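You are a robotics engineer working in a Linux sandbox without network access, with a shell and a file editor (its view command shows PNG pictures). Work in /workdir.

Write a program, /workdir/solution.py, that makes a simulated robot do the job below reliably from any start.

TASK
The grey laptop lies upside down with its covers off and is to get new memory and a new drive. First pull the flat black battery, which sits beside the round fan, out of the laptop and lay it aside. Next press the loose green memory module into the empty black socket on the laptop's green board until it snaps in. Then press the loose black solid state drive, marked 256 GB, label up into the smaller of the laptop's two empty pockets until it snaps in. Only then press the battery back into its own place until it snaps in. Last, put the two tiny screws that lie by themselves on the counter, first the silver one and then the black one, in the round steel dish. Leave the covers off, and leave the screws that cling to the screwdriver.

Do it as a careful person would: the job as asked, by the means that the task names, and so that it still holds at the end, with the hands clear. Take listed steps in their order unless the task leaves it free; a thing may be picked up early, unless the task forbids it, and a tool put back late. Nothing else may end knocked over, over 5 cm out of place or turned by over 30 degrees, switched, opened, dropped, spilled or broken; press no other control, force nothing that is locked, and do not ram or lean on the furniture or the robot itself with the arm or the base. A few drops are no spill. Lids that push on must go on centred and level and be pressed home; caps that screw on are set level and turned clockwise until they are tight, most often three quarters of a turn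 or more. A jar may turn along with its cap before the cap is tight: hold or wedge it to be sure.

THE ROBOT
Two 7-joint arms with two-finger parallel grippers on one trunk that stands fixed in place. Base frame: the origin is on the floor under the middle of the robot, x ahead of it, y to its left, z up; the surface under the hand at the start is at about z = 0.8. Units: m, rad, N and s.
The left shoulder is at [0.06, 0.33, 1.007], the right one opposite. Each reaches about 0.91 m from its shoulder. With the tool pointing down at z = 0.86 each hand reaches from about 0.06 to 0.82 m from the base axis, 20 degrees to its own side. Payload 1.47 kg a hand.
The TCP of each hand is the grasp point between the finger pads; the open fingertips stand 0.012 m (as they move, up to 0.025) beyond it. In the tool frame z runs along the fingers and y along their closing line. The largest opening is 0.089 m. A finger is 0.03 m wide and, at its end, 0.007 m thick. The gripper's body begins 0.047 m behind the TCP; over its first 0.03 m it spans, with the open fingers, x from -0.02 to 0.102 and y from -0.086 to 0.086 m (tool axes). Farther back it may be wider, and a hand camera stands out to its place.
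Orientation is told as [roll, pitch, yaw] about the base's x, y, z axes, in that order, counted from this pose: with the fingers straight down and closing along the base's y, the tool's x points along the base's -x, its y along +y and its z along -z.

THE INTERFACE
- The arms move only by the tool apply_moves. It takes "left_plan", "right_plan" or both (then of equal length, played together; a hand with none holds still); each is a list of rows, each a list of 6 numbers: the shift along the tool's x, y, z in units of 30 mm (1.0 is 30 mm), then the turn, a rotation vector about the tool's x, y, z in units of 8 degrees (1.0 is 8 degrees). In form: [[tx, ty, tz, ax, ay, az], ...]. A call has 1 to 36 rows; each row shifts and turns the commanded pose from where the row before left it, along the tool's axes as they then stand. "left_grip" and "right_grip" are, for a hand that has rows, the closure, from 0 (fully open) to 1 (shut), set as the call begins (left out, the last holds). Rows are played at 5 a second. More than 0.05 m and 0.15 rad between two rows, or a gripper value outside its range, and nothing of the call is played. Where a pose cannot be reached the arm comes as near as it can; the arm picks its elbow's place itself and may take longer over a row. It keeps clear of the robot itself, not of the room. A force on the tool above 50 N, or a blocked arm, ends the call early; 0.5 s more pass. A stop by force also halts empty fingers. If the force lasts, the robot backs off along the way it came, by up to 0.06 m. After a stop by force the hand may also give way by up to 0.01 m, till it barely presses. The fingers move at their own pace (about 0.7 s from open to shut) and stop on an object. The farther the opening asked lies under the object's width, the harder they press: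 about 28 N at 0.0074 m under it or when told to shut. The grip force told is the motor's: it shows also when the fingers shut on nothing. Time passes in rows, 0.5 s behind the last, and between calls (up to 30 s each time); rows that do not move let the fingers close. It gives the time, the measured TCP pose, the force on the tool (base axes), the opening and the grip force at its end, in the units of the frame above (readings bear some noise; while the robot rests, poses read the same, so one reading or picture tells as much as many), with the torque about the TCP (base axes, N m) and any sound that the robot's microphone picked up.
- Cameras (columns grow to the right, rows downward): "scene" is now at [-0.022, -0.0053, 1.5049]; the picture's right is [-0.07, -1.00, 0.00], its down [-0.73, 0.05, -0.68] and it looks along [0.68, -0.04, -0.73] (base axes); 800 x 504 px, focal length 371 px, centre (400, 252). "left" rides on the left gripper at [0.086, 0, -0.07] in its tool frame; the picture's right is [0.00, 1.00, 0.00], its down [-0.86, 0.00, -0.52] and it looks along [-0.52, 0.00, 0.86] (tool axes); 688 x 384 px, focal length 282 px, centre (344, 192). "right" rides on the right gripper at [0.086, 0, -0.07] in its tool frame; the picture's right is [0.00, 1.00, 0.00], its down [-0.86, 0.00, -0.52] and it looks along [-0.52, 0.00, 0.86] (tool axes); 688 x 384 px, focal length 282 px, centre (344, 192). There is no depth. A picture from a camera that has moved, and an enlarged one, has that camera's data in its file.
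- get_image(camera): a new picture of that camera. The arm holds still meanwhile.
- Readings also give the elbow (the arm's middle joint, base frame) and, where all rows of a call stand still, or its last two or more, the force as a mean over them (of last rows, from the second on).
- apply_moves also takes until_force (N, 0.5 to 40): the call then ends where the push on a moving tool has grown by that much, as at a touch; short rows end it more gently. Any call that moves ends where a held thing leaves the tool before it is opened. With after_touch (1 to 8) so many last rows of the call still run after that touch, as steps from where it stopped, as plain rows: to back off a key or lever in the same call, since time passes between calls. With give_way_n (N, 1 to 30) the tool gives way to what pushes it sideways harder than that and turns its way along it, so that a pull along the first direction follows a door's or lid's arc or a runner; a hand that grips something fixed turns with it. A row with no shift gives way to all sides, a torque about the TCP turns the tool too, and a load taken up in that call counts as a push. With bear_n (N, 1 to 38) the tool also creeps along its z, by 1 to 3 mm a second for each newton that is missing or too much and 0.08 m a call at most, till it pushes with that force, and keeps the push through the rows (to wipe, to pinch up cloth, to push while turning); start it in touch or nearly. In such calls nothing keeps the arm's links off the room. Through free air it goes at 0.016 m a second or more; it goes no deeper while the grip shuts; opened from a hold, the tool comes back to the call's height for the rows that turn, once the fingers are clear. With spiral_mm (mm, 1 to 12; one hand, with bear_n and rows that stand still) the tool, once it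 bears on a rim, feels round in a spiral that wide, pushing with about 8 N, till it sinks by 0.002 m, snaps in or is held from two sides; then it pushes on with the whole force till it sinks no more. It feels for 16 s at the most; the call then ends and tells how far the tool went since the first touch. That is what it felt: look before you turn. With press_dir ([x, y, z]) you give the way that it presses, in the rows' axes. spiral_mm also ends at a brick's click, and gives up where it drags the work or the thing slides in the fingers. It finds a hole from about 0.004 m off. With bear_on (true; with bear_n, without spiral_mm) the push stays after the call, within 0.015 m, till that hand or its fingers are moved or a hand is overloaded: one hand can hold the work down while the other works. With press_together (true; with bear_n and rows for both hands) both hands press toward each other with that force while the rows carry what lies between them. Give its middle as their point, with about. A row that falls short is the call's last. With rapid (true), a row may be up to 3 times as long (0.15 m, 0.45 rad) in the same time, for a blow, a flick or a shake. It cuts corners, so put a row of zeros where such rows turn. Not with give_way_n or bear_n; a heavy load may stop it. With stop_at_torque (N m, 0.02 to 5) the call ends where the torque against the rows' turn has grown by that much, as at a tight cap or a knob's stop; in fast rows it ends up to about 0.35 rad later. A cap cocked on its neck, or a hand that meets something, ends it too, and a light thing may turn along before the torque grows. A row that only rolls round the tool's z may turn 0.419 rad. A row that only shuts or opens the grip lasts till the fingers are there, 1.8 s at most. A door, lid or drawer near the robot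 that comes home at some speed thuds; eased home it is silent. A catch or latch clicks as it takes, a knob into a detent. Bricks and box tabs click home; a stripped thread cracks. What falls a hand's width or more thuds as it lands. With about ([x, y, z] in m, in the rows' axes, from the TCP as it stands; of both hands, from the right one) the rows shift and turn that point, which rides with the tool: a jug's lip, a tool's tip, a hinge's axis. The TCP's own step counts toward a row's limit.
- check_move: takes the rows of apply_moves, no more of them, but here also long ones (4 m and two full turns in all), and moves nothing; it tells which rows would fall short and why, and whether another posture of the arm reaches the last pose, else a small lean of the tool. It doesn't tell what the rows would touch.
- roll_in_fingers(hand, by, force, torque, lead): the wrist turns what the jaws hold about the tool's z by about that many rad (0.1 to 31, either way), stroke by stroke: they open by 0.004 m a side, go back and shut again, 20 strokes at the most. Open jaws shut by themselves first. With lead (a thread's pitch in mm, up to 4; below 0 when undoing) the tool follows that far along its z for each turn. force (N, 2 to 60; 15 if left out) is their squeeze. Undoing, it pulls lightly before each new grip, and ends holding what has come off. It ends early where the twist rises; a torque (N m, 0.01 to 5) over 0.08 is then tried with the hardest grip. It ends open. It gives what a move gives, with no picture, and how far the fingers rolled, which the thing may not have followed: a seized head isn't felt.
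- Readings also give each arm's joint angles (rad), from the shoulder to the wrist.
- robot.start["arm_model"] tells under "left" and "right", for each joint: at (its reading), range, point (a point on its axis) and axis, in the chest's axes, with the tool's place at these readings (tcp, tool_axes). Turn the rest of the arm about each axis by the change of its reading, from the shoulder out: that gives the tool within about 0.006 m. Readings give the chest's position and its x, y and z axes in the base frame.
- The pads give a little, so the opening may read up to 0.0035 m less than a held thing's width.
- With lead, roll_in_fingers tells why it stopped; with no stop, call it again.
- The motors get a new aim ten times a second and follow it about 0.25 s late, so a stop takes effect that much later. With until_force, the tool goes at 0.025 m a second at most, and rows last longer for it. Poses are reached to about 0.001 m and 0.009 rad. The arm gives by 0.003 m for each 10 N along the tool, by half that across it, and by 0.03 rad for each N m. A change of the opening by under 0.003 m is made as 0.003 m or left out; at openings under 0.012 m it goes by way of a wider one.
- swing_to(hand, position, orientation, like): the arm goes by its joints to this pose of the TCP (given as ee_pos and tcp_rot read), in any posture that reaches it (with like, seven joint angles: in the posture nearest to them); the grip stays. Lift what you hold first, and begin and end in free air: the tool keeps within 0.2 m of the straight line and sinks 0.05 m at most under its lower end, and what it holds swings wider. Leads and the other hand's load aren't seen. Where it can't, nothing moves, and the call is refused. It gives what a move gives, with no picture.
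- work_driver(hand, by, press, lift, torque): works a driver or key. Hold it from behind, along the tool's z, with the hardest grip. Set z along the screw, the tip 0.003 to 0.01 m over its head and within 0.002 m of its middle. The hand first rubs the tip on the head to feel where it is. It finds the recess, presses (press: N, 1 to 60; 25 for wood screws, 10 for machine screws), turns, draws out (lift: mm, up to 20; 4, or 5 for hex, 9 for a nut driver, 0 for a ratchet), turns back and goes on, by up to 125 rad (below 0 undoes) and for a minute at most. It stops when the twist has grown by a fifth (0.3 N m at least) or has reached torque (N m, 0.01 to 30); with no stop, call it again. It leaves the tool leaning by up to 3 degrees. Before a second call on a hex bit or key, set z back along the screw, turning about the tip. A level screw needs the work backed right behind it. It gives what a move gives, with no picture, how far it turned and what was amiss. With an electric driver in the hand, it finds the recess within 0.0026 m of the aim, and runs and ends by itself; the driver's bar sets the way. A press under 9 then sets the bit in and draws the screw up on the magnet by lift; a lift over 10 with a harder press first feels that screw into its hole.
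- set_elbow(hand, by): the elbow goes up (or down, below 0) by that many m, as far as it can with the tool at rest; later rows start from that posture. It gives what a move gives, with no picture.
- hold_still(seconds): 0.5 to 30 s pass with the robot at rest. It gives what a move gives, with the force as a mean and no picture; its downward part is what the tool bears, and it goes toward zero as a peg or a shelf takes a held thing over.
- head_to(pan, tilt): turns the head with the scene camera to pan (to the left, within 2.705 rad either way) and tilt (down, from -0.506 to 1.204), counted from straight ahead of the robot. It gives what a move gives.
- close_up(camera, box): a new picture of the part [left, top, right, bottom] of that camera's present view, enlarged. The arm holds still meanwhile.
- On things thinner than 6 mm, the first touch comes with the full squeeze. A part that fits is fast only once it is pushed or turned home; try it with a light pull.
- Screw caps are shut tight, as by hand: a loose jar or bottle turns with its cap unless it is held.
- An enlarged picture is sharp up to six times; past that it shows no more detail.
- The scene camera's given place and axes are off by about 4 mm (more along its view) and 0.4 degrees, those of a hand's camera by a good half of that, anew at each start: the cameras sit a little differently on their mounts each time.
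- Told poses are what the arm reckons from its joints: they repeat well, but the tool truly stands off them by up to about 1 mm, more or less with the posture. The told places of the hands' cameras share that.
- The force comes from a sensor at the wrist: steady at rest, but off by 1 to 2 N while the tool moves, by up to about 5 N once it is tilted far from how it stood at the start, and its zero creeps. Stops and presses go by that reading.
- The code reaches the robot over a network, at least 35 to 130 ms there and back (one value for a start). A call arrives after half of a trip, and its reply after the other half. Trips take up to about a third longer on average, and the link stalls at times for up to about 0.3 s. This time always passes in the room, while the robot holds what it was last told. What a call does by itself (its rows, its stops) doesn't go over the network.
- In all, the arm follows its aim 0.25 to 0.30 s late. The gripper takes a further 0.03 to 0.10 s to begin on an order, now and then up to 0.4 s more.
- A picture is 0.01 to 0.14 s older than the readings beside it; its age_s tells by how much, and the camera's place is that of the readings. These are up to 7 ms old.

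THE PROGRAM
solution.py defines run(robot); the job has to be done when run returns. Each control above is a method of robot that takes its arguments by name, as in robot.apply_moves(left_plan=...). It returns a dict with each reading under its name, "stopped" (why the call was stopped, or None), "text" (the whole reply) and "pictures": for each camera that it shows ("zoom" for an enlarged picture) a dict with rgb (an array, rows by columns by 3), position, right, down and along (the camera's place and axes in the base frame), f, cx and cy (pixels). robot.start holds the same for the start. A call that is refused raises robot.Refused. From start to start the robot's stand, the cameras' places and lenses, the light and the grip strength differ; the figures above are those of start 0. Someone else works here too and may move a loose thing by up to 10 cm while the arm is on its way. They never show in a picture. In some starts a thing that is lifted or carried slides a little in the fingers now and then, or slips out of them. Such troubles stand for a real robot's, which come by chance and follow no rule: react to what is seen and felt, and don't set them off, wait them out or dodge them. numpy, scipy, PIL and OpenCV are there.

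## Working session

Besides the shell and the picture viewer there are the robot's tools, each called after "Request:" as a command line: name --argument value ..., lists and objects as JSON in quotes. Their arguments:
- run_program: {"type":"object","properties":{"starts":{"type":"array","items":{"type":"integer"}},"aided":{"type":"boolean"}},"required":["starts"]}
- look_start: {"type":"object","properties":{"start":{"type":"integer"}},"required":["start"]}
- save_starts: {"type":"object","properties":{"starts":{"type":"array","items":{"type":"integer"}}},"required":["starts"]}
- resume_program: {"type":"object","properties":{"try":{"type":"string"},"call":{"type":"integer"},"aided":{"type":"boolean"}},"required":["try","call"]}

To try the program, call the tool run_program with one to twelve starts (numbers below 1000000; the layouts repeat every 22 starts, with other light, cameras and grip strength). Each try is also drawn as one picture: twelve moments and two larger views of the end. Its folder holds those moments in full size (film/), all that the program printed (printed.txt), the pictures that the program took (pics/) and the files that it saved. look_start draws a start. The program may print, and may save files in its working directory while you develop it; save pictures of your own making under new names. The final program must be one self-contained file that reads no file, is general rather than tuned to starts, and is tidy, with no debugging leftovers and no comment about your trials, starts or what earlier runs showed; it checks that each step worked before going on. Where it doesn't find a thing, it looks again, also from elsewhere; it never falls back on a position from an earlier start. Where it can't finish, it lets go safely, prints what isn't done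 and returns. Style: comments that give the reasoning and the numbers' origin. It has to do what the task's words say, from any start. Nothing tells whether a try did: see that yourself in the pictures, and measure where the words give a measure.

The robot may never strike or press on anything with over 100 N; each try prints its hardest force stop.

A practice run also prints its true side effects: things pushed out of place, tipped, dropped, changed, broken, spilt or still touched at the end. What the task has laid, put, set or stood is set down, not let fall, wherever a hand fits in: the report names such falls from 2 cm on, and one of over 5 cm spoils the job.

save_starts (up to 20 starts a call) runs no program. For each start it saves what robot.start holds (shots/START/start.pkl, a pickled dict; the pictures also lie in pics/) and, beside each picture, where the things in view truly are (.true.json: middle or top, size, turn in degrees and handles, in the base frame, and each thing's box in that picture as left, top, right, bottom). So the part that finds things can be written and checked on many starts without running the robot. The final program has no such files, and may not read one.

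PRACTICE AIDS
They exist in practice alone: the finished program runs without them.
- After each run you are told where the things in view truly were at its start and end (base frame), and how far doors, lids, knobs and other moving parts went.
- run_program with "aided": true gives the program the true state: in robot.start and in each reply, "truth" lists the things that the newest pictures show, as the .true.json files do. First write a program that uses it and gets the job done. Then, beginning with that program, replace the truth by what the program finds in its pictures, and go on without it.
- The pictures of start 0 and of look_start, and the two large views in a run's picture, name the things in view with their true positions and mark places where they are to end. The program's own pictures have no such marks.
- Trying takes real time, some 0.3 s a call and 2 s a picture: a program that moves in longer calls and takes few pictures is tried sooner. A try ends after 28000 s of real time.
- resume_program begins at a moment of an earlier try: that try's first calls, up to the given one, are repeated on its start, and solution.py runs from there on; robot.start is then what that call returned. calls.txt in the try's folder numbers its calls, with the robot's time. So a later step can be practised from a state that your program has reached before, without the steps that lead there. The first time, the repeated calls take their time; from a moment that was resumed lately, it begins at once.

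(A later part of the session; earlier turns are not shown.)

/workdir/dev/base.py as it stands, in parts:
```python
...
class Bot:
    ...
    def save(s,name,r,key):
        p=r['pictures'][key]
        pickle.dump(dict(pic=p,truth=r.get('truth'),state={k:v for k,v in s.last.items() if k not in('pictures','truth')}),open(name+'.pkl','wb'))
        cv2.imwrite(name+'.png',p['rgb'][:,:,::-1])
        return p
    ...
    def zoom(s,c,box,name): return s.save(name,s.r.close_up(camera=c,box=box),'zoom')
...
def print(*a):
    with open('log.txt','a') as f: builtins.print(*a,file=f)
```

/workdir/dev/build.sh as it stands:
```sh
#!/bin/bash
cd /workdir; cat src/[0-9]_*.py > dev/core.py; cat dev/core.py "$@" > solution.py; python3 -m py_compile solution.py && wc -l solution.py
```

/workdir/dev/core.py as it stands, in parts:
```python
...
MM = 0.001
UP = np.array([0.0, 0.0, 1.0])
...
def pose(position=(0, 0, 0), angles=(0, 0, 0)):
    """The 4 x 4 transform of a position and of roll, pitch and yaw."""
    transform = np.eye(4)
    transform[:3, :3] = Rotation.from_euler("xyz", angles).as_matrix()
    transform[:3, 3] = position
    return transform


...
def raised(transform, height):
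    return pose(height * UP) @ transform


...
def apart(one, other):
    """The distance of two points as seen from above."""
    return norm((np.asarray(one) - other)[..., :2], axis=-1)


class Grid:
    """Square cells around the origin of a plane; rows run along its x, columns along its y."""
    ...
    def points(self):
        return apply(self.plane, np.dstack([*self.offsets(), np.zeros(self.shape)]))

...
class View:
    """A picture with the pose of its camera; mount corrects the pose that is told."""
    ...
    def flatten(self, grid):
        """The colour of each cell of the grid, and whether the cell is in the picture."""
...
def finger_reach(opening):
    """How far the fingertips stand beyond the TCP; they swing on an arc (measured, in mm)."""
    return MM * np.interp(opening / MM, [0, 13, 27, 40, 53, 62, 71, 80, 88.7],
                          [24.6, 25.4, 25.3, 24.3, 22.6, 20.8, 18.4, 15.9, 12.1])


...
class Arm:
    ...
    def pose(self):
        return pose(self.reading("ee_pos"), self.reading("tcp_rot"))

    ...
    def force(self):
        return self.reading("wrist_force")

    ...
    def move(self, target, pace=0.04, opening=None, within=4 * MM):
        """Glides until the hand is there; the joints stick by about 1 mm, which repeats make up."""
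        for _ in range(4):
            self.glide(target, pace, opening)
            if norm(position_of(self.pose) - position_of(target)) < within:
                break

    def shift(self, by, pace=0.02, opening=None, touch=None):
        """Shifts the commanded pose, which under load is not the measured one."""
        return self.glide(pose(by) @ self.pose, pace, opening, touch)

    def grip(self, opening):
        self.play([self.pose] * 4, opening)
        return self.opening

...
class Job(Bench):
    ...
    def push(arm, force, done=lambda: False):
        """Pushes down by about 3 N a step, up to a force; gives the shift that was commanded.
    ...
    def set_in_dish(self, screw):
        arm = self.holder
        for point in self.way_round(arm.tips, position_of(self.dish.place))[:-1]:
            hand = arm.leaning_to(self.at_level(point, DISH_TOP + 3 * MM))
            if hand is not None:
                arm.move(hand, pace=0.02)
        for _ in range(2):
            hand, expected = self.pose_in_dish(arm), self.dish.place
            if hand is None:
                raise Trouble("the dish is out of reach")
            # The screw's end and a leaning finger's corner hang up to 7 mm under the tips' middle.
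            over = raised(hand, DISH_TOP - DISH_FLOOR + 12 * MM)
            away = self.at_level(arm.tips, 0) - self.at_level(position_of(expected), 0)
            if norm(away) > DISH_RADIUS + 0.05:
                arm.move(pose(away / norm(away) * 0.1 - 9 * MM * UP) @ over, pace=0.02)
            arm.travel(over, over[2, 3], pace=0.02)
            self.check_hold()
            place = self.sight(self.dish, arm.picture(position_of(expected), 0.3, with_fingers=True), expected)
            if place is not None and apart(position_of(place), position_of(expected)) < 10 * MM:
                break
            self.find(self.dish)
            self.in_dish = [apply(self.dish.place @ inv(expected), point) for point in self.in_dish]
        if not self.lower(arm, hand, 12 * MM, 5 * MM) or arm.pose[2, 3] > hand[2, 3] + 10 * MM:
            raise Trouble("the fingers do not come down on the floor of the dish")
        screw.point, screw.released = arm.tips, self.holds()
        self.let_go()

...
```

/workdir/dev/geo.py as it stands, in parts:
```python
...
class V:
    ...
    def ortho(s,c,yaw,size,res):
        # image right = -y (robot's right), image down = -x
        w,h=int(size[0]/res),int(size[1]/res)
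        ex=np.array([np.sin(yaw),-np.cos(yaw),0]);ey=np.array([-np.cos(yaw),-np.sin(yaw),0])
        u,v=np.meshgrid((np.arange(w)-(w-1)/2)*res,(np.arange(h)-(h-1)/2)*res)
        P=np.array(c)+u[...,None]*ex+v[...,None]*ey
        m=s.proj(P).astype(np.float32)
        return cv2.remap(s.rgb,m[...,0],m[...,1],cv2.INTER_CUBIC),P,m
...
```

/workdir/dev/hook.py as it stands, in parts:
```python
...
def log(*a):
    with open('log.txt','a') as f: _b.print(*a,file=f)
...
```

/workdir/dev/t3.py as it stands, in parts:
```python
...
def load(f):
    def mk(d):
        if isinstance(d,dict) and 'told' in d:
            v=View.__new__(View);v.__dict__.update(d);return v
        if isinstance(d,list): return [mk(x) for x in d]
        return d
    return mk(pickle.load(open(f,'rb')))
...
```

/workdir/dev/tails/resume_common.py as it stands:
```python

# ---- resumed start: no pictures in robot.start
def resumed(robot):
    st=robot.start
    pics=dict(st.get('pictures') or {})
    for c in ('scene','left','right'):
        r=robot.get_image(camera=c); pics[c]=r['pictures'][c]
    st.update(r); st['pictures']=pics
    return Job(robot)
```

```bash
cd /workdir && cat > dev/tails/spike.py <<'EOF'

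def run(robot):
    job=resumed(robot)
    arm=job.arms[1]
    rng=np.random.default_rng(0)
    arm.shift(0.03*UP)
    res={}
    for k in range(8):
      for opening in [0,0.045,0.072]:
        arm.grip(opening)
        hand=pose(np.array([0.508,-0.013,0.8215])+[*rng.uniform(-.003,.003,2),0],(0,0,0.087+np.pi))@pose(finger_reach(opening)*UP)
        if k==0: arm.move(raised(hand,0.03))
        arm.move(raised(hand,0.004),pace=0.01)
        try:
            arm.shift(-0.02*UP,pace=0.5*MM,touch=2)
            job.push(arm,20)
            r=round(arm.force[2])
        except Trouble as t:
            r='X'
        res.setdefault(opening,[]).append(r)
        arm.shift(0.03*UP,pace=0.004)
    print(res)
EOF
dev/build.sh dev/hook.py dev/tails/resume_common.py dev/tails/spike.py
```

```text
1298 solution.py
```

Request:
resume_program --try "012_start110" --call 131

```text
start 110: the program crashed; ended at 222 s after 33 calls; force stops 0; side effects: none; picture: runs/016_start110/film.png
truly, at the start (base frame, m): laptop middle [0.454, 0.027, 0.816], turned -85.0 degrees; steel parts dish middle [0.69, -0.07, 0.822], turned -90.0 degrees; eight gigabyte memory module middle [0.442, -0.252, 0.804], turned -99.0 degrees; cross-head screwdriver middle [0.371, -0.277, 0.81], turned -91.0 degrees; cooling fan middle [0.513, -0.102, 0.818], turned to -0.0 degrees (shut 0.0, open 360.0); laptop battery middle [0.505, -0.011, 0.818], turned -85.0 degrees; laptop lid middle [0.453, 0.027, 0.805], turned to -0.0 degrees (shut 0.0, open 135.0); swivel cap middle [0.369, -0.397, 0.81], turned to 0.0 degrees (shut 0.0, open 360.0); solid state drive middle [0.49, 0.34, 0.803], turned -90.0 degrees
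truly, at the end (base frame, m): laptop middle [0.456, 0.025, 0.816], turned -85.0 degrees; steel parts dish middle [0.69, -0.07, 0.822], turned -90.0 degrees; laptop battery middle [0.507, -0.013, 0.818], turned -85.0 degrees; laptop lid middle [0.455, 0.025, 0.805], turned to -0.0 degrees (shut 0.0, open 135.0); cooling fan middle [0.515, -0.104, 0.818], turned to 0.0 degrees (shut 0.0, open 360.0); rear middle screw middle [0.537, 0.081, 0.822], turned -69.0 degrees; service cover screw middle [0.339, 0.039, 0.822], turned -24.0 degrees; eight gigabyte memory module middle [0.442, -0.252, 0.804], turned -99.0 degrees; swivel cap middle [0.369, -0.397, 0.81], turned to 0.0 degrees (shut 0.0, open 360.0); adapter box middle [0.698, 0.055, 0.655], turned -92.0 degrees; anti-slip mat middle [0.507, -0.489, 0.801], its own corners [[0.367, 0.073, 0.801], [0.349, -1.047, 0.801], [0.647, -1.051, 0.801], [0.665, 0.069, 0.801]], 100% lying open; cross-head screwdriver middle [0.371, -0.277, 0.81], turned -91.0 degrees; adapter box middle [0.683, 0.174, 0.655], turned -89.0 degrees; cooling pad box middle [0.6, -0.27, 0.645], turned -91.0 degrees; solid state drive middle [0.49, 0.34, 0.803], turned -90.0 degrees; tester screwdriver middle [0.541, -0.723, 0.809], turned -91.0 degrees
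truly, parts that move: cooling fan turns from 0 (shut) to 360 (open) degrees: -0 at the start, -0 to -0 on the way, 0 at the end; laptop lid turns from 0 (shut) to 135 (open) degrees: -0 at the start, -0 to -0 on the way, -0 at the end; swivel cap turns from 0 (shut) to 360 (open) degrees: 0 at the start, 0 to 0 on the way, 0 at the end
Traceback (most recent call last):
  File "solution.py", line 1297, in run
    arm.shift(0.03*UP,pace=0.004)
    ~~~~~~~~~^^^^^^^^^^^^^^^^^^^^
  File "solution.py", line 539, in shift
    return self.glide(pose(by) @ self.pose, pace, opening, touch)
           ~~~~~~~~~~^^^^^^^^^^^^^^^^^^^^^^^^^^^^^^^^^^^^^^^^^^^^
  File "solution.py", line 527, in glide
    return self.play([pose(start + share * (end - start), angles + share * turn)
           ~~~~~~~~~^^^^^^^^^^^^^^^^^^^^^^^^^^^^^^^^^^^^^^^^^^^^^^^^^^^^^^^^^^^^
  File "solution.py", line 511, in play
    raise Trouble(stop)
<run_path>.Trouble: stopped in row 5 (left hand): the held thing left the tool; the commanded pose is now the measured one
```

```bash
cd /workdir && tail -22 runs/016_start110/log.txt | cut -c1-170; python3 - <<'EOF'
s=open('/workdir/dev/tails/spike.py').read()
s=s.replace("        arm.shift(0.03*UP,pace=0.004)\n","        for _ in range(2):\n            try: arm.shift(0.03*UP,pace=0.004);break\n            except Trouble: res[opening].append('h')\n")
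open('/workdir/dev/tails/spike.py','w').write(s)
EOF
dev/build.sh dev/hook.py dev/tails/resume_common.py dev/tails/spike.py
```

```text
  #9 l n1 t197.6 [509.6 -14.  845.6] [   0.7    0.3 -174.6] F [1.3, 0.1, 9.9] w 0.0 q7 0.518 E [ 162.   176.  1241.1]   
  #10 l n1 t198.5 [509.8 -14.2 845.9] [   0.7    0.3 -174.6] F [0.9, 0.0, 12.2] w 0.0 q7 0.517 E [ 162.   176.  1241.1]   
  #11 l n1 t199.3 [509.8 -14.1 845.7] [   0.8    0.3 -174.6] F [1.1, -0.4, 13.5] w 0.0 q7 0.517 E [ 160.9  176.  1241. ]   
  #12 l n1 t200.1 [510.1 -14.2 845.7] [   0.9    0.3 -174.6] F [0.6, 0.1, 15.0] w 0.0 q7 0.515 E [ 162.   175.9 1241. ]   
  #13 l n1 t201.0 [509.6 -14.  845.7] [   0.9    0.3 -174.6] F [0.2, 1.0, 18.5] w 0.0 q7 0.515 E [ 160.9  175.9 1241. ]   
  #14 l n1 t201.8 [509.6 -13.9 845.8] [   1.1    0.4 -174.6] F [0.8, 0.1, 19.3] w 0.0 q7 0.513 E [ 160.9  175.9 1241. ]   
  #15 l n1 t202.7 [509.5 -13.5 845.8] [   1.2    0.4 -174.6] F [1.2, 0.1, 21.6] w 0.0 q7 0.511 E [ 161.3  177.  1240.9]   
  #16 l n8 t204.9 [504.3 -11.3 860.2] [   0.4    0.1 -174.7] F [0.0, 0.3, -0.4] w 0.0 q7 0.527 E [ 153.9  180.9 1247. ]   
  #17 l n3 t206.6 [504.4 -11.2 860.3] [   0.4    0.1 -174.6] F [0.0, -0.1, -0.4] w 45.2 q7 0.527 E [ 153.9  180.9 1247. ]   
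  #18 l n1 t207.4 [505.9 -15.6 875.5] [  -0.1    0.2 -175.1] F [-0.2, 0.2, -0.5] w 45.2 q7 0.538 E [ 153.  181. 1248.]   
  #19 l n3 t208.6 [504.1 -16.9 848.6] [  -0.1    0.1 -175.2] F [0.1, 0.2, -0.4] w 45.2 q7 0.531 E [ 157.9  174.9 1241.2]   
  #20 l n36 t211.8 [505.5 -16.9 845.5] [   0.    -0.2 -175.1] F [1.1, 0.3, 1.6] w 45.2 q7 0.522 E [ 160.   173.  1238.9] U ): the force on the tool changed by as much as 
  #21 l n1 t212.6 [505.4 -17.  845. ] [   0.    -0.2 -175.1] F [0.0, 0.7, 3.0] w 45.2 q7 0.522 E [ 160.   173.  1238.9]   
  #22 l n1 t213.4 [505.5 -16.7 845.2] [   0.    -0.1 -175.1] F [-1.0, 0.7, 6.2] w 45.2 q7 0.52 E [ 160.   173.  1238.9]   
  #23 l n1 t214.3 [506.  -16.8 845.2] [   0.    -0.1 -175.2] F [-0.8, 0.8, 8.6] w 45.2 q7 0.518 E [ 160.   173.  1238.9]   
  #24 l n1 t215.1 [505.8 -16.7 845.1] [   0.1    0.  -175.2] F [0.5, 0.8, 9.5] w 45.6 q7 0.518 E [ 160.   173.  1238.9]   
  #25 l n1 t216.0 [505.7 -16.8 845.1] [   0.1    0.  -175.2] F [-1.1, 1.1, 13.3] w 46.0 q7 0.517 E [ 160.   173.  1238.9]   
  #26 l n1 t217.6 [505.9 -16.3 845.5] [   0.2    0.2 -175.1] F [-2.5, 3.4, 17.8] w 41.3 q7 0.517 E [ 159.1  173.  1239.9]   
  #27 l n1 t218.9 [505.6 -16.2 845.3] [   0.2    0.3 -175.1] F [-0.3, 1.7, 17.1] w 42.1 q7 0.517 E [ 159.1  173.  1239.9]   
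  #28 l n1 t219.8 [505.7 -16.5 845.1] [   0.1    0.2 -175.1] F [-1.0, 2.2, 18.6] w 42.1 q7 0.517 E [ 159.   171.9 1239. ]   
  #29 l n1 t220.6 [506.  -16.5 845.1] [   0.2    0.3 -175.1] F [-0.5, 2.1, 21.1] w 42.5 q7 0.515 E [ 159.1  172.9 1239.1]   
  #30 l n8 t222.0 [501.2 -14.8 846.9] [   0.    -0.3 -175.2] F [-0.2, -0.1, -0.2] w 45.2 q7 0.515 E [ 155.9  174.1 1241.8]  : the held thing left the tool; the commanded 
1300 solution.py
```

Request:
resume_program --try "012_start110" --call 131

```text
start 110: the program ran to its end; ended at 527 s after 241 calls; force stops 15, the hardest at 50 N; side effects: none; picture: runs/017_start110/film.png
truly, at the start (base frame, m): laptop middle [0.454, 0.027, 0.816], turned -85.0 degrees; steel parts dish middle [0.69, -0.07, 0.822], turned -90.0 degrees; eight gigabyte memory module middle [0.442, -0.252, 0.804], turned -99.0 degrees; cross-head screwdriver middle [0.371, -0.277, 0.81], turned -91.0 degrees; cooling fan middle [0.513, -0.102, 0.818], turned to -0.0 degrees (shut 0.0, open 360.0); laptop battery middle [0.505, -0.011, 0.818], turned -85.0 degrees; laptop lid middle [0.453, 0.027, 0.805], turned to -0.0 degrees (shut 0.0, open 135.0); swivel cap middle [0.369, -0.397, 0.81], turned to 0.0 degrees (shut 0.0, open 360.0); solid state drive middle [0.49, 0.34, 0.803], turned -90.0 degrees
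truly, at the end (base frame, m): laptop middle [0.47, 0.018, 0.816], turned -81.0 degrees; steel parts dish middle [0.69, -0.07, 0.822], turned -90.0 degrees; laptop battery middle [0.523, -0.018, 0.818], turned -81.0 degrees; laptop lid middle [0.469, 0.018, 0.805], turned to -0.0 degrees (shut 0.0, open 135.0); rear middle screw middle [0.547, 0.078, 0.822], turned -65.0 degrees; cooling fan middle [0.536, -0.108, 0.818], turned to -0.0 degrees (shut 0.0, open 360.0); service cover screw middle [0.352, 0.024, 0.822], turned -20.0 degrees; swivel cap middle [0.374, -0.399, 0.811], turned to -0.1 degrees (shut 0.0, open 360.0); eight gigabyte memory module middle [0.442, -0.252, 0.804], turned -99.0 degrees; anti-slip mat middle [0.507, -0.489, 0.801], its own corners [[0.367, 0.073, 0.801], [0.349, -1.047, 0.801], [0.647, -1.051, 0.801], [0.665, 0.069, 0.801]], 100% lying open; adapter box middle [0.698, 0.055, 0.655], turned -92.0 degrees; cross-head screwdriver middle [0.381, -0.28, 0.81], turned -93.0 degrees; adapter box middle [0.683, 0.174, 0.655], turned -89.0 degrees; cooling pad box middle [0.6, -0.27, 0.645], turned -91.0 degrees; solid state drive middle [0.49, 0.34, 0.803], turned -90.0 degrees; tester screwdriver middle [0.541, -0.723, 0.809], turned -91.0 degrees
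truly, parts that move: cooling fan turns from 0 (shut) to 360 (open) degrees: -0 at the start, -0 to -0 on the way, -0 at the end; laptop lid turns from 0 (shut) to 135 (open) degrees: -0 at the start, -0 to -0 on the way, -0 at the end; swivel cap turns from 0 (shut) to 360 (open) degrees: 0 at the start, -0.1 to 0 on the way, -0.1 at the end
{0: ['X', 'X', 'X', 'X', 'X', 23, 'X', 'X'], 0.045: ['X', 'X', 'X', 'X', 'X', 'X', 20, 'h', 'X'], 0.072: ['X', 'X', 'X', 'X', 'X', 21, 'h', 'X', 'X']}
```

```bash
cd /workdir; awk '/> fit_in drive/{f=1} f' runs/012_start107/log.txt | grep -v "^    fit" | sed -n 22,95p | cut -c1-190
```

```text
  #243 l n1 t353.0 [539.3 291.1 825.4] [ 0.1  0.2 90.7] F [-0.6, 0.1, 0.0] w 78.7 q7 -0.923 E [ 195.9  477.1 1227. ]   
  #244 l n1 t353.8 [540.5 291.4 825.4] [ 0.1  0.2 90.7] F [-0.7, 0.2, -0.1] w 78.7 q7 -0.923 E [ 197.3  477.  1226. ]   
  #245 l n25 t358.8 [540.5 291.1 816.7] [ 0.1  0.2 90.7] F [-1.4, 0.3, 0.4] w 78.7 q7 -0.913 E [ 200.9  478.1 1224. ] U ): the force on the tool changed by as much as was a 
  #246 l n2 t359.9 [539.1 290.6 821.3] [ 0.1 -0.3 90.2] F [-0.7, 0.0, -0.2] w 78.7 q7 -0.92 E [ 198.8  476.  1225.8]   
  #247 l n1 t360.9 [540.7 291.  821.6] [ 0.1  0.2 90.8] F [-0.6, -0.1, 0.0] w 78.7 q7 -0.918 E [ 199.   477.1 1226.1]   
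  #248 l n1 t361.8 [539.3 291.4 822.5] [-0.5 -0.3 90.8] F [-0.6, -0.2, 0.1] w 78.7 q7 -0.909 E [ 195.8  475.  1228. ]   
  #249 l n1 t362.7 [539.3 290.4 821. ] [ 0.1  0.2 90.3] F [-0.7, -0.1, 0.1] w 78.7 q7 -0.925 E [ 197.9  476.9 1226.1]   
  #250 l n3 t364.7 [539.5 290.4 821.2] [ 0.1  0.2 90.3] F [-0.5, 0.0, 0.8] w 69.7 q7 -0.925 E [ 197.9  476.9 1226.1]   
  #251 l n7 t366.7 [539.8 291.  841.6] [ 0.   0.1 90.3] F [-0.4, -0.1, -0.8] w 69.7 q7 -0.953 E [ 190.   474.1 1233. ] U  
> carry drive  @251
  #252 l n1 t367.6 [539.6 291.5 853. ] [ 0.7  0.2 90.3] F [-0.3, 0.3, -1.0] w 69.7 q7 -0.97 E [ 186.   471.9 1236. ]   
  #253 l n14 t371.2 [419.7  53.  852. ] [-0.1  0.2 94.5] F [-0.4, -0.4, -0.4] w 69.7 q7 -0.379 E [ 209.   378.8 1260. ]   
> glance left drive  @253
  #254 close_up {'camera': 'left', 'box': [107, 118, 582, 384]} 
< glance drive inhand [  0.6   1.  -14.1] [  0.2   0.1 -89.6] seat [ 0.  -1.1 18.4] [0.  0.  0.3]
  #255 close_up {'camera': 'left', 'box': [0, 0, 619, 345]} 
> set_down drive  @255
  #256 l n1 t372.8 [419.7  55.3 846.2] [-0.1  0.2 94.5] F [-0.4, 0.2, -0.5] w 69.7 q7 -0.375 E [ 211.1  379.1 1258.9]   
  #257 l n1 t373.7 [421.   55.4 845.9] [-0.1  0.2 94.5] F [-0.6, 0.1, -0.6] w 69.7 q7 -0.375 E [ 211.1  379.1 1258.9]   
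  #258 l n35 t376.3 [421.8  55.1 843.2] [-0.4  0.2 94.6] F [-1.0, 0.8, 1.4] w 63.3 q7 -0.368 E [ 211.9  378.  1258. ] U : the held thing left the tool; the commanded pose i 
! set_down TROUBLE stopped in row 9 (left hand): the held thing left the tool; the commanded pose is now the measured one
! fit_in TROUBLE stopped in row 9 (left hand): the held thing left the tool; the commanded pose is now the measured one
> recover @258
  #259 l n3 t377.8 [421.8  55.  843.2] [-0.4  0.2 94.6] F [-0.5, 0.4, -0.3] w 72.0 q7 -0.368 E [ 211.9  378.  1258. ]   
  #260 l n3 t379.1 [421.5  55.3 866.4] [-0.5  0.2 94.6] F [-0.8, 0.2, -0.6] w 72.0 q7 -0.403 E [ 199.9  380.1 1265. ]   
> fit_in drive @260
> find laptop @260
  #261 l n1 t379.9 [422.   54.8 888.6] [-0.5  0.2 94.6] F [-1.0, -0.1, -0.1] w 72.0 q7 -0.429 E [ 190.   382.9 1269. ]   
  #262 l n14 t384.1 [ 301.7  549.5 1000.1] [  0.   -0.1 179.8] F [-0.7, -0.2, -0.1] w 72.0 q7 0.026 E [-114.   508.3 1171.1]   
  #263 r n12 t387.2 [403.7 -99.8 923.2] [   0.    15.9 -175.2] F [0.3, -0.1, 0.4] w 80.9 q7 1.428 E [ 232.1 -517.9 1161. ]   
  #264 close_up {'camera': 'right', 'box': [139, 1, 542, 226]} 
< find laptop [464.5 -95.8 814.6] [0.  0.  4.6]
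> find drive @264
  #265 r n12 t390.9 [ 300.6 -550.7 1001.1] [  -0.1    0.2 -179.8] F [0.7, 0.2, -0.3] w 80.9 q7 0.374 E [ -36.  -611.2 1020.1]   
  #266 l n13 t394.9 [358.7  50.4 925. ] [   0.3   15.8 -174.7] F [-0.8, -0.6, -0.3] w 72.0 q7 1.288 E [  76.1  375.  1301.1]   
  #267 close_up {'camera': 'left', 'box': [199, 37, 491, 200]} 
< find drive [419.7  55.2 819. ] [0. 0. 5.]
> take drive  @267
  #268 l n13 t399.4 [419.6  54.7 888.8] [-0.1 -0.3 94.8] F [-1.0, 0.0, -0.4] w 79.2 q7 -0.915 E [  97.   269.9 1296. ]   
  #269 l n1 t400.3 [419.7  55.5 868. ] [-0.1  0.1 95.4] F [-0.7, -0.1, -0.1] w 79.2 q7 -0.955 E [  98.   255.9 1293. ]   
> glance left drive  @269
  #270 close_up {'camera': 'left', 'box': [153, 108, 537, 322]} 
< glance drive inhand [  0.    0.5 -48.4] [  0.1   0.1 -90.4] seat [ 1.   0.5 -0. ] [0.  0.  0.4]
  #271 l n3 t401.9 [419.2  55.6 838.2] [ 0.   0.  94.8] F [-0.6, 0.3, 0.2] w 79.2 q7 -1.052 E [  97.9  228.8 1285. ]   
  #272 l n9 t403.6 [419.5  55.  838.2] [ 0.1  0.1 94.8] F [-0.5, 0.1, 1.0] w 79.2 q7 -1.056 E [  99.1  229.  1283.8] U : the force on the tool changed by as much as was as 
! take TROUBLE a finger lands on something beside the drive
! fit_in TROUBLE a finger lands on something beside the drive
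> recover @272
  #273 l n3 t405.3 [419.5  55.  838.3] [ 0.1  0.1 94.8] F [-0.5, -0.1, -0.4] w 87.9 q7 -1.056 E [  99.1  229.  1283.8]   
  #274 l n4 t406.8 [419.2  55.9 862.2] [ 0.1  0.1 94.8] F [-0.7, 0.0, -0.5] w 87.9 q7 -0.99 E [  97.  250. 1291.]   
> fit_in drive @274
> find laptop @274
  #275 l n1 t407.6 [418.9  54.9 889.3] [ 0.   0.1 94.8] F [-0.3, 0.2, 0.0] w 87.9 q7 -0.911 E [  98.   274.2 1296.9]   
  #276 l n14 t411.8 [ 302.   549.6 1001.7] [  0.   -0.1 179.9] F [-0.7, 0.1, -0.4] w 87.9 q7 -0.059 E [-114.   475.9 1199. ]   
  #277 r n12 t415.7 [ 402.6 -101.2  923.8] [   0.    16.3 -175.4] F [0.4, 0.0, 0.2] w 80.9 q7 1.429 E [ 228.  -519.1 1164.2]   
  #278 close_up {'camera': 'right', 'box': [140, 5, 539, 228]} 
< find laptop [465.2 -96.2 814.7] [0.  0.  4.7]
> find drive @278
  #279 r n12 t420.1 [ 300.9 -549.1 1001.1] [   0.1   -0.2 -179.9] F [0.2, -0.4, 0.0] w 80.9 q7 0.38 E [ -36.9 -611.1 1023.1]   
  #280 l n13 t424.2 [355.6  50.5 927.5] [  -0.3   16.1 -175.2] F [-0.8, -0.4, -0.2] w 87.9 q7 1.304 E [  77.2  378.1 1300. ]   
  #281 close_up {'camera': 'left', 'box': [199, 35, 494, 200]} 
< find drive [419.7  55.1 819.3] [0.  0.  5.2]
> take drive  @281
  #282 l n13 t428.9 [417.8  75.6 887.9] [ 0.1  0.2 95.2] F [-0.5, -0.2, -0.4] w 79.2 q7 -0.869 E [ 103.   299.  1300.1]   
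  #283 l n1 t429.9 [417.4  77.  868. ] [ 0.  -0.2 95.2] F [-0.5, -0.2, -0.4] w 79.2 q7 -0.96 E [  95.1  271.1 1297. ]   
> glance left drive  @283
  #284 close_up {'camera': 'left', 'box': [137, 63, 553, 295]} 
< glance drive inhand [-22.1  -0.2 -47.9] [ -0.2  -0.  -90.1] seat [0.9 0.8 0.3] [0.  0.  0.4]
  #285 l n3 t431.5 [417.4  77.  838.7] [ 0.1 -0.2 95.3] F [-1.2, 0.0, 0.6] w 79.2 q7 -1.068 E [  94.1  240.  1289. ]   
  #286 l n9 t433.4 [417.9  77.3 838.1] [ 0.1 -0.1 95.3] F [-0.2, -0.7, 1.9] w 79.2 q7 -1.073 E [  94.   239.  1288.1] U : the force on the tool changed by as much as was as 
! take TROUBLE a finger lands on something beside the drive
! fit_in TROUBLE a finger lands on something beside the drive
> recover @286
  #287 l n3 t434.9 [417.9  77.3 838.1] [ 0.1 -0.1 95.3] F [-0.6, -0.3, -0.1] w 88.5 q7 -1.073 E [  94.   239.  1288.1]   
```

```bash
cd /workdir && ls runs/012_start107/pics | tail -30 | tr '\n' ' '; ls runs/012_start107/film
```

```text
303_zoom.json 303_zoom.png 306_zoom.json 306_zoom.png 309_zoom.json 309_zoom.png 318_zoom.json 318_zoom.png 321_zoom.json 321_zoom.png 325_zoom.json 325_zoom.png 333_zoom.json 333_zoom.png 337_zoom.json 337_zoom.png 340_zoom.json 340_zoom.png 350_zoom.json 350_zoom.png 354_zoom.json 354_zoom.png 357_zoom.json 357_zoom.png 365_zoom.json 365_zoom.png 369_zoom.json 369_zoom.png 372_zoom.json 372_zoom.png 00_0s.png
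01_23s.png
02_51s.png
03_75s.png
04_98s.png
05_122s.png
06_165s.png
07_210s.png
08_266s.png
09_344s.png
10_429s.png
11_525s.png
```

```bash
cd /workdir && awk '/> tell_screws/{f=1} f' runs/012_start110/log.txt | grep -v "^    fit\|^  #\|^> screw_at\|rim\|> find\|> screws_in" | cut -c1-190
```

```text
> tell_screws_apart @335
< screw_at [430.4 229.9 804. ] -> (array([430.4, 229.6, 804. ]), 183)
< screw_at [ 662.4 -155.7  804. ] -> None
< screw_at [ 569.6 -238.9  804. ] -> (array([ 570. , -239.3,  804. ]), 74)
< find dish [690.  -69.  843.5] [0. 0. 0.]
< screws_in_dish [array([690.5, -74. , 818. ])]
> clear_away  @394
< screw_at [430.4 229.6 804. ] -> (array([430.4, 229.6, 804. ]), 178)
> pinch  @417
> set_in_dish  @427
< find dish [690.  -69.  843.5] [0. 0. 0.]
< screws_in_dish [array([667.5, -57. , 818. ])]
! clear_away TROUBLE the screw does not show in the dish
> recover @451
> clear_away  @451
< find dish [690.  -69.  843.5] [0. 0. 0.]
< screws_in_dish [array([668., -57., 818.])]
< screw_at [663.   68.5 804. ] -> None
< screw_at [628.2  72.7 804. ] -> None
< screw_at [755.4 -14.3 804. ] -> None
< screw_at [ 661.8 -154.1  804. ] -> None
< screw_at [702.6  13.9 804. ] -> None
< screw_at [664.8  12.7 804. ] -> None
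< screw_at [588.    6.1 804. ] -> None
< screw_at [ 739.8 -134.3  804. ] -> None
< screw_at [ 662.4 -156.3  804. ] -> None
< screw_at [ 663.2 -201.9  804. ] -> None
< screw_at [743.2 191.7 804. ] -> None
< screw_at [ 660.  -417.9  804. ] -> None
< screw_at [ 629.6 -554.7  804. ] -> None
< screw_at [550.4 214.1 804. ] -> None
< screw_at [ 368.8 -289.9  804. ] -> None
> clear_away  @763
< screw_at [ 570.  -239.3  804. ] -> (array([ 569.6, -238.9,  804. ]), 72)
> pinch  @775
> set_in_dish  @782
< find dish [690.  -69.  843.5] [0. 0. 0.]
< screws_in_dish [array([676. , -57.5, 818. ])]
! clear_away TROUBLE the screw does not show in the dish
> recover @803
> clear_away  @803
< find dish [690.  -69.  843.5] [0. 0. 0.]
< screws_in_dish [array([677.5, -56.5, 818. ])]
< screw_at [588.    5.1 804. ] -> None
< screw_at [703.2  14.7 804. ] -> None
< screw_at [756.  -14.1 804. ] -> None
< screw_at [ 739.8 -134.1  804. ] -> None
< screw_at [663.   68.1 804. ] -> None
< screw_at [664.2  12.3 804. ] -> None
< screw_at [627.6  72.3 804. ] -> None
< screw_at [582.   72.3 804. ] -> None
< screw_at [ 663.2 -156.3  804. ] -> None
< screw_at [ 663.2 -201.9  804. ] -> None
< screw_at [ 598.4 -310.7  804. ] -> None
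< screw_at [550.4 214.1 804. ] -> None
< screw_at [449.6 206.1 804. ] -> None
< screw_at [ 660.  -501.9  804. ] -> None
< screw_at [663.2  10.9 804. ] -> None
< screw_at [ 662.4 -418.7  804. ] -> None
> finish @1118
```

```bash
cd /workdir && awk '/> set_in_dish  @782/{f=1} f' runs/012_start110/log.txt | head -32 | cut -c1-170; python3 - <<'EOF'
import json,glob,numpy as np,os
fs=sorted(glob.glob('runs/012_start110/pics/*.json'),key=lambda f:int(os.path.basename(f).split('_')[0]))
print(len(fs),fs[-1])
for f in fs:
    j=json.load(open(f))
    p=np.array(j['position']);a=np.array(j['along'])
    if f==fs[0]: print(j.keys())
EOF
```

```text
> set_in_dish  @782
  #783 r n6 t974.3 [ 610.7 -137.4  871. ] [  -0.3   -0.2 -155.8] F [-0.2, -0.9, -0.8] w 4.3 q7 0.576 E [ 322. -448. 1083.]   
  #784 r n1 t975.2 [ 611.1 -137.4  880.5] [  -0.4   -0.1 -155.9] F [0.2, -0.6, -1.2] w 4.3 q7 0.571 E [ 322.  -447.1 1086.9]   
  #785 r n5 t977.6 [667.5 -57.  881.1] [   0.2    0.  -155.8] F [-0.1, -0.8, -1.2] w 4.3 q7 0.471 E [ 348.  -333.9 1080.9]   
  #786 close_up {'camera': 'right', 'box': [68, 31, 688, 376]} 
    rim [688.  -69.  843.5] [0. 0. 0.] 0.56
  #787 r n3 t979.0 [668.3 -56.6 851.8] [   0.2    0.  -155.8] F [0.2, -0.6, -0.7] w 4.3 q7 0.483 E [ 350.9 -338.  1068.9]   
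  #788 r n1 t979.8 [668.9 -56.2 853.7] [  -0.2    0.2 -155.7] F [-0.3, -0.3, -0.5] w 4.3 q7 0.48 E [ 351.1 -338.9 1068.9]   
  #789 r n1 t980.7 [668.1 -56.8 852.3] [   0.2    0.  -155.8] F [0.3, -0.6, -1.0] w 4.3 q7 0.483 E [ 351.1 -338.1 1069. ]   
  #790 r n35 t985.1 [668.4 -56.6 845.2] [   0.2    0.  -155.8] F [0.0, -0.8, 0.3] w 4.3 q7 0.485 E [ 351.8 -339.1 1066.1] U d): the force on the tool changed by as much a
  #791 r n3 t986.5 [668.4 -56.7 845.1] [   0.2    0.  -155.8] F [-0.2, -0.8, -0.8] w 12.1 q7 0.485 E [ 351.8 -339.1 1066.1]   
  #792 r n4 t987.9 [668.2 -57.1 874.6] [   0.2    0.  -155.8] F [-0.1, -0.7, -1.2] w 12.1 q7 0.471 E [ 349.  -333.9 1079. ]   
> screws_in_dish @792
> find dish @792
  #793 r n1 t988.8 [668.2 -56.4 888.4] [   0.2    0.  -155.7] F [0.0, -0.9, -1.3] w 12.1 q7 0.463 E [ 347.1 -331.  1085.2]   
  #794 r n4 t990.2 [ 627.6  -69.5 1023.1] [  0.   16.1 179.7] F [0.0, -0.7, -1.2] w 12.1 q7 1.063 E [ 307.  -396.9 1158.9]   
  #795 close_up {'camera': 'right', 'box': [148, 10, 535, 226]} 
    rim [690.  -69.  843.5] [0. 0. 0.] 0.80
< find dish [690.  -69.  843.5] [0. 0. 0.]
  #796 r n4 t992.0 [557.8 -14.6 956.6] [  -0.3   30.3 -157.4] F [-0.3, -1.0, -1.1] w 12.1 q7 1.049 E [ 297.9 -457.9 1132. ]   
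  #797 close_up {'camera': 'right', 'box': [305, 29, 619, 204]} 
  #798 r n6 t994.0 [ 636.4 -199.6  957.1] [   0.1   30.2 -157.1] F [-0.5, -0.9, -1.1] w 12.1 q7 0.628 E [ 239. -551. 1095.]   
  #799 close_up {'camera': 'right', 'box': [69, 29, 383, 205]} 
  #800 r n4 t996.3 [655.9 -85.7 984.1] [   0.1    7.2 -157.7] F [0.3, -0.7, -0.7] w 12.1 q7 0.531 E [ 324.9 -379.9 1132.9]   
  #801 close_up {'camera': 'right', 'box': [182, 29, 497, 205]} 
  #802 r n2 t997.6 [631.3 -92.8 977. ] [  -0.1   16.2 -157.8] F [0.2, -1.2, -0.6] w 12.1 q7 0.672 E [ 305.  -444.1 1131. ]   
  #803 close_up {'camera': 'right', 'box': [186, 30, 500, 205]} 
< screws_in_dish [array([676. , -57.5, 818. ])]
! clear_away TROUBLE the screw does not show in the dish
> recover @803
> clear_away  @803
> screws_in_dish @803
375 runs/012_start110/pics/1180_zoom.json
dict_keys(['position', 'right', 'down', 'along', 'f', 'cx', 'cy', 'age_s'])
```

```bash
cd /workdir && cat > dev/summ.py <<'EOF'
import sys,re,glob,numpy as np
def nums(s): return [float(x) for x in re.findall(r'-?\d+\.?\d*',s)]
NOM={'battery':(89,35),'memory module':(26,-206),'drive':(74,386),'dish':(274,-24)}
for d in sys.argv[1:]:
    L=open(d+'/log.txt').read().split('\n'); out=[];board=None;lastF=None;seat={};minE=1e9;prev=''
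    for l in L:
        if l.startswith('< calibrate'): board=np.array(nums(l.split('board')[1])[:2])
        m=re.match(r'< find (.*?) \[',l)
        if m and m[1] in NOM and board is not None:
            v=nums(l[l.index('['):]);o=np.array(v[:2])-board-NOM[m[1]]
            if np.hypot(*o)>6 or abs(v[3])+abs(v[4])>2:
                t=f"{m[1][:3]}@{o[0]:.0f},{o[1]:.0f},z{v[2]:.0f}"+(f",tilt{v[3]:.0f}/{v[4]:.0f}" if abs(v[3])+abs(v[4])>0 else '')+f",yaw{v[5]:.0f}"
                out.append(t)
        if l.startswith('< screw_at') and 'None' not in l:
            v=nums(l.split('->')[1]); o=np.array(v[:2])-board
            e=min(np.hypot(*(o-n)) for n in [(15,274),(154,-194)])
            out.append(f"s{v[3]:.0f}"+(f"@{o[0]:.0f},{o[1]:.0f}" if e>4 else ''))
        if l.startswith('  #') and ' F [' in l:
            F=nums(l.split(' F [')[1].split(']')[0])
            if ' E [' in l: minE=min(minE,nums(l.split(' E [')[1].split(']')[0])[2])
            for s in ('snap','pop','thud','click','crack'):
                if s in l.split(']')[-1].replace('stop',''): out.append(f"{s.upper()}({lastF[2]:.0f})")
            lastF=F
        if l.startswith('!') and not prev.startswith('!'):
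            t=l[2:].replace(' TROUBLE','')
            t=re.sub(r'stopped in row \d+ \((.)\w+ hand\):',r'\1',t).split(';')[0].split(' (the')[0].replace('the held thing left the tool','SLIP').replace('the force on the tool passed its limit at','STOP')
            out.append('\n    !'+t)
        if l.startswith('< lies_on_seat') and 'snapped=True' in l:
            v=nums(l.split('snapped=True')[1]);out.append(f"[{v[0]},{v[1]},{v[2]},{v[5]}]")
        if l.startswith('< screws_in_dish'): out.append(f"dish:{l.count('array')}")
        prev=l
    print(d.split('/')[-1],f"elbow>={minE:.0f}",open(d+'/printed.txt').read().strip()[:100]);print('    '+' '.join(out))
EOF
python3 dev/summ.py runs/012_*
```

```text
012_start105 elbow>=990 All steps are done.
    POP(0) SNAP(0) 
    !press_home r STOP 50 N mem@-60,211,z822,yaw5 [0.1,-0.1,0.2,0.0] SNAP(6) 
    !press_home l STOP 50 N dri@-120,-238,z821,yaw5 [-1.1,-0.0,0.5,0.1] bat@25,-320,z813,yaw5 SNAP(1) [0.4,0.5,1.9,0.1] s90 s175 dish:0 s168 dish:1 s86 dish:2
012_start106 elbow>=1077 All steps are done.
    POP(-0) SNAP(8) [0.6,-0.0,-0.0,-0.6] SNAP(14) [0.2,-0.1,-0.1,-0.0] bat@23,-318,z813,yaw4 SNAP(-2) [0.1,0.5,1.4,-0.4] s179 s91 dish:0 s180 dish:1 s90 dish:2
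012_start107 elbow>=1017 Stopped, as a finger lands on something beside the drive. Not done: fit the drive; put the battery b
    POP(1) 
    !carry r SLIP bat@13,-246,z812,yaw8 SNAP(1) [0.5,-0.1,-0.2,0.2] 
    !set_down l SLIP dri@-121,-236,z819,yaw5 
    !take a finger lands on something beside the drive dri@-121,-236,z819,yaw5 
    !take a finger lands on something beside the drive dri@-121,-236,z819,yaw5 
    !take a finger lands on something beside the drive dri@-121,-236,z820,yaw5 
    !take a finger lands on something beside the drive dri@-121,-236,z820,yaw5 
    !take a finger lands on something beside the drive
012_start108 elbow>=1072 All steps are done.
    POP(-0) 
    !take r SLIP 
    !carry r SLIP bat@21,-308,z813,yaw2 SNAP(8) [0.6,-0.1,-0.2,-0.1] SNAP(2) [0.0,-0.2,0.1,-0.2] bat@24,-319,z813,yaw4 SNAP(1) [0.2,0.7,1.9,-0.3] s71 s186 dish:0 s183 dish:1 s91 dish:2
012_start109 elbow>=992 All steps are done.
    POP(2) SNAP(6) [0.5,-0.2,-0.1,0.4] SNAP(5) [-0.1,-0.3,0.6,0.0] bat@23,-316,z812,yaw5 
    !carry r SLIP bat@9,-80,z833,yaw5 SNAP(0) [0.3,0.6,1.8,-0.5] s211 s86 dish:0 s202 dish:1 s89 dish:2
012_start110 elbow>=912 All steps are done.
    
    !steady_laptop l STOP 50 N POP(-0) 
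    !take r SLIP mem@-3,-7,z806,yaw-5 SNAP(5) [0.0,0.4,0.2,-0.1] SNAP(6) 
    !press_home l STOP 50 N dri@-120,-237,z819,yaw4 [-0.5,0.3,-1.1,-0.8] bat@23,-319,z813,yaw4 SNAP(0) [0.2,0.4,1.4,0.1] s183 s74 dish:1 s178 dish:1 
    !clear_away the screw does not show in the dish dish:1 s72 dish:1 
    !clear_away the screw does not show in the dish dish:1
```

```bash
cd /workdir; ls dev; python3 - <<'EOF'
import json,glob,os,numpy as np,cv2,sys
sys.path.insert(0,'dev')
from core import *
from PIL import Image
d='runs/012_start106/pics/'
fs=sorted(glob.glob(d+'*zoom.json'),key=lambda f:int(os.path.basename(f).split('_')[0]))
board=pose((0.466,-0.0955,0.8145),(0,0,np.radians(5)))
g=Grid(board@pose((0.0443,0.0692,0.004)),np.array([0.34,0.62]),0.0005)
acc=[];
for f in fs[16:64]:
    j=json.load(open(f));j['rgb']=np.array(Image.open(f[:-5]+'.png').convert('RGB'))
    if j['position'][2]>1.3: continue
    v=View(j,hidden_below=0.125);c,s=v.flatten(g)
    dist=apart(g.points(),np.array(j['position']));dist[~s]=9
    acc.append((c,dist))
D=np.array([a[1] for a in acc]);i=D.argmin(0)
im=np.take_along_axis(np.array([a[0] for a in acc]),i[None,...,None],0)[0]
im=np.ascontiguousarray(np.uint8(np.clip(im*1.2,0,255))[::-1,::-1])
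H,W=im.shape[:2]
for x in range(-100,201,50):
    r=int(H/2-(x-44.3)*2);cv2.line(im,(0,r),(12,r),(255,0,0),1);cv2.putText(im,str(x),(14,r+4),0,0.45,(255,0,0))
for y in range(-200,351,50):
    c=int(W/2-(y-69.2)*2);cv2.line(im,(c,0),(c,12),(255,0,0),1);cv2.putText(im,str(y),(c-12,26),0,0.45,(255,0,0))
Image.fromarray(im).save('/tmp/ortho.png')
EOF
```

```text
base.py
build.sh
cal.py
core.py
fix0.npy
geo.py
hook.py
log.txt
m1.py
m2.py
mont.py
summ.py
t1.py
t2.py
t3.py
t4.py
t5.py
t6.py
t7.py
tails
x1.py
```

View /tmp/ortho.png

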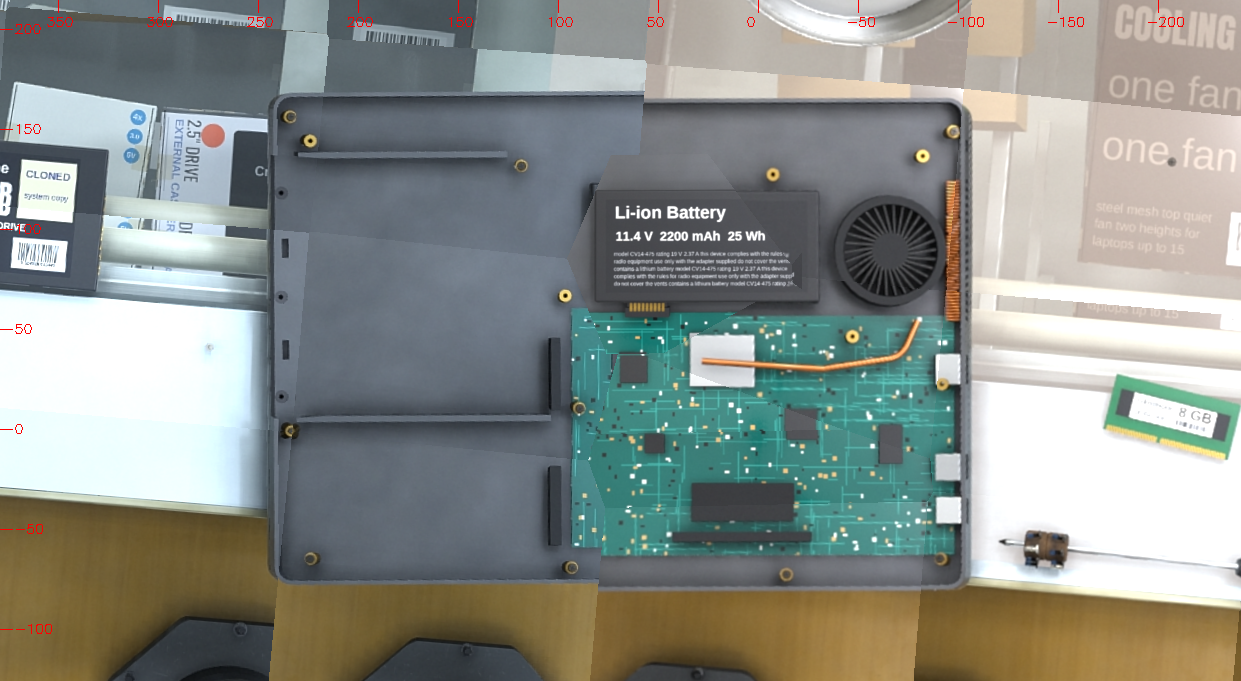

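```bash
cd /workdir && for d in runs/011* runs/012* runs/013* runs/014* runs/015* runs/016* runs/017*; do echo $d $(stat -c %y $d/film.png | cut -c12-19) $(stat -c %y $d/solution.py | cut -c12-19) $(ls -tr $d/pics/* | head -1 | xargs stat -c %y | cut -c12-19); done
```

```text
runs/011_start104 00:00:00 01:34:14 00:00:00
runs/012_start105 00:00:00 02:01:06 00:00:00
runs/012_start106 00:00:00 02:00:51 00:00:00
runs/012_start107 00:00:00 02:00:49 00:00:00
runs/012_start108 00:00:00 02:00:49 00:00:00
runs/012_start109 00:00:00 02:01:05 00:00:00
runs/012_start110 00:00:00 02:00:50 00:00:00
runs/013_start110 00:00:00 02:31:33
runs/014_start110 00:00:00 02:39:10 00:00:00
runs/015_start110 00:00:00 03:06:39 00:00:00
runs/016_start110 00:00:00 03:33:20 00:00:00
runs/017_start110 00:00:00 03:43:16 00:00:00
ls: cannot access 'runs/013_start110/pics/*': No such file or directory
stat: missing operand
Try 'stat --help' for more information.
```

```bash
cd /workdir; for d in runs/011* runs/012*; do echo $d $(grep "< calibrate" $d/log.txt | tail -1 | sed 's/.*board//') "|" $(grep -m1 "< find battery" $d/log.txt | cut -c15-) "|" $(grep -m1 "< find memory" $d/log.txt | cut -c21-) "|" $(grep -m1 "< find drive" $d/log.txt| cut -c13-); done; cat runs/01[12]*/log.txt | grep "^    fit 130" | awk '{print $NF}' | sort -n | tr '\n' ' ' | cut -c1-400; echo; for d in runs/012*; do grep -A9 "> press_home" $d/log.txt | grep " U " | awk '{print $2,$5,$6,$7,$8,$9}' | tr '\n' ';'; echo; done; grep " E \[" runs/012_start110/log.txt | sed 's/.*#\([0-9]*\) \(.\) .* t[0-9.]* \(\[[^]]*\]\).* E \[\(.*\)\].*/\4 \1 \2 \3/' | sort -k3 -n | head -5
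```

```text
runs/011_start104 [465.7 -46.1 814.5] [0. 0. 4.9] | [557.3 -11.2 823.2] [0. 0. 5.2] | [ 492.7 -251.6 805.8] [ 0. 0. -8.9] | [540.4 340.2 806. ] [0. 0. 0.1]
runs/012_start105 [465.1 -94.8 815.6] [0. 0. 5.2] | [556.8 -61.5 824. ] [0. 0. 5.1] | [ 492.2 -302.2 806.7] [ 0. 0. -9.1] | [539.5 290. 807.4] [0. 0. 0.3]
runs/012_start106 [465.8 -95.6 815.3] [0. 0. 5.1] | [556.3 -61. 824.3] [0. 0. 5.1] | [ 492.1 -301.8 806.8] [ 0. 0. -9.] | [539.9 289.9 807.2] [0. 0. 0.3]
runs/012_start107 [466.7 -94.9 815.6] [0. 0. 5.5] | [556. -61.5 823.6] [0. 0. 5.2] | [ 491.1 -301.8 806. ] [ 0. 0. -8.9] | [540.4 291.3 806. ] [0. 0. 0.7]
runs/012_start108 [466.6 -95.6 815.3] [0. 0. 5.1] | [557.4 -61.9 824.5] [0. 0. 4.9] | [ 492.7 -302.4 806.7] [ 0. 0. -9.3] | [540.9 290.1 807.1] [0. 0. 0.2]
runs/012_start109 [466.4 -94.8 814.7] [0. 0. 5.] | [556.5 -59.8 823. ] [0. 0. 5.1] | [ 492.4 -300.2 805.8] [ 0. 0. -9.1] | [540.3 290.5 807.4] [0. 0. 0.2]
runs/012_start110 [416.5 -44.4 815.5] [0. 0. 4.9] | [506.5 -10.8 823.8] [0. 0. 5.2] | [ 442. -251.5 806.2] [ 0. 0. -9.] | [489.6 341.2 805.9] [0. 0. 0.1]
0.34 0.34 0.35 0.35 0.35 0.35 0.35 0.35 0.42 0.43 0.43 0.43 0.44 0.44 0.45 0.46 0.47 0.47 0.49 0.49 0.49 0.50 0.51 0.52 0.53 0.54 0.54 0.55 0.55 0.60 0.60 0.61 0.61 0.62 0.63 0.64 0.69 0.69 0.70 0.71 0.72 0.73 0.74 0.75 0.75 0.75 0.75 0.75 0.75 0.75 0.75 0.75 0.76 0.76 0.76 0.76 0.76 0.77 0.77 0.77 0.78 0.78 0.78 0.78 0.78 0.79 0.79 0.79 0.79 0.80 0.80 0.81 0.81 0.81 0.81 0.81 0.81 0.81 0.81 0.81 

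r [431.7 -89.9 844.9] [ -0.4;l [427. 55.7 843.7] [-0.3 -0.1;r [557.4 -61.3 846.3] [ 0.3;
r [432.5 -89.7 846.3] [ 0.1;l [426.9 54.8 844.2] [-0.2 -0.1;
r [430.5 -89.8 845.1] [ -0.1;
r [433.1 -89.5 846.6] [ 0.2;l [428.8 55.9 844.2] [-0.3 -0.3;r [558.3 -62.1 846.6] [ 0.2;
r [431.7 -87.8 844.6] [ 0.;l [428.2 56.8 844.1] [ 0.2;r [557.7 -59.4 846.4] [ 0.;
r [382.1 -39.6 844.8] [ 0.2;l [379.5 106.6 843.8] [ 0.1;r [508.9 -11.3 846.8] [ 0.;
  73.8 -611.9  911.8 748 r [ 279.4 -243.3  899.2]
  27.1 -610.1  911.9 757 r [ 286.6 -263.9  902.4]
  40.  -611.1  911.9 755 r [ 284.7 -257.5  900.9]
  18.2 -609.2  912.  758 r [ 287.7 -267.   902.3]
  74.1 -612.1  912.2 751 r [ 280.2 -243.6  899.1]
```

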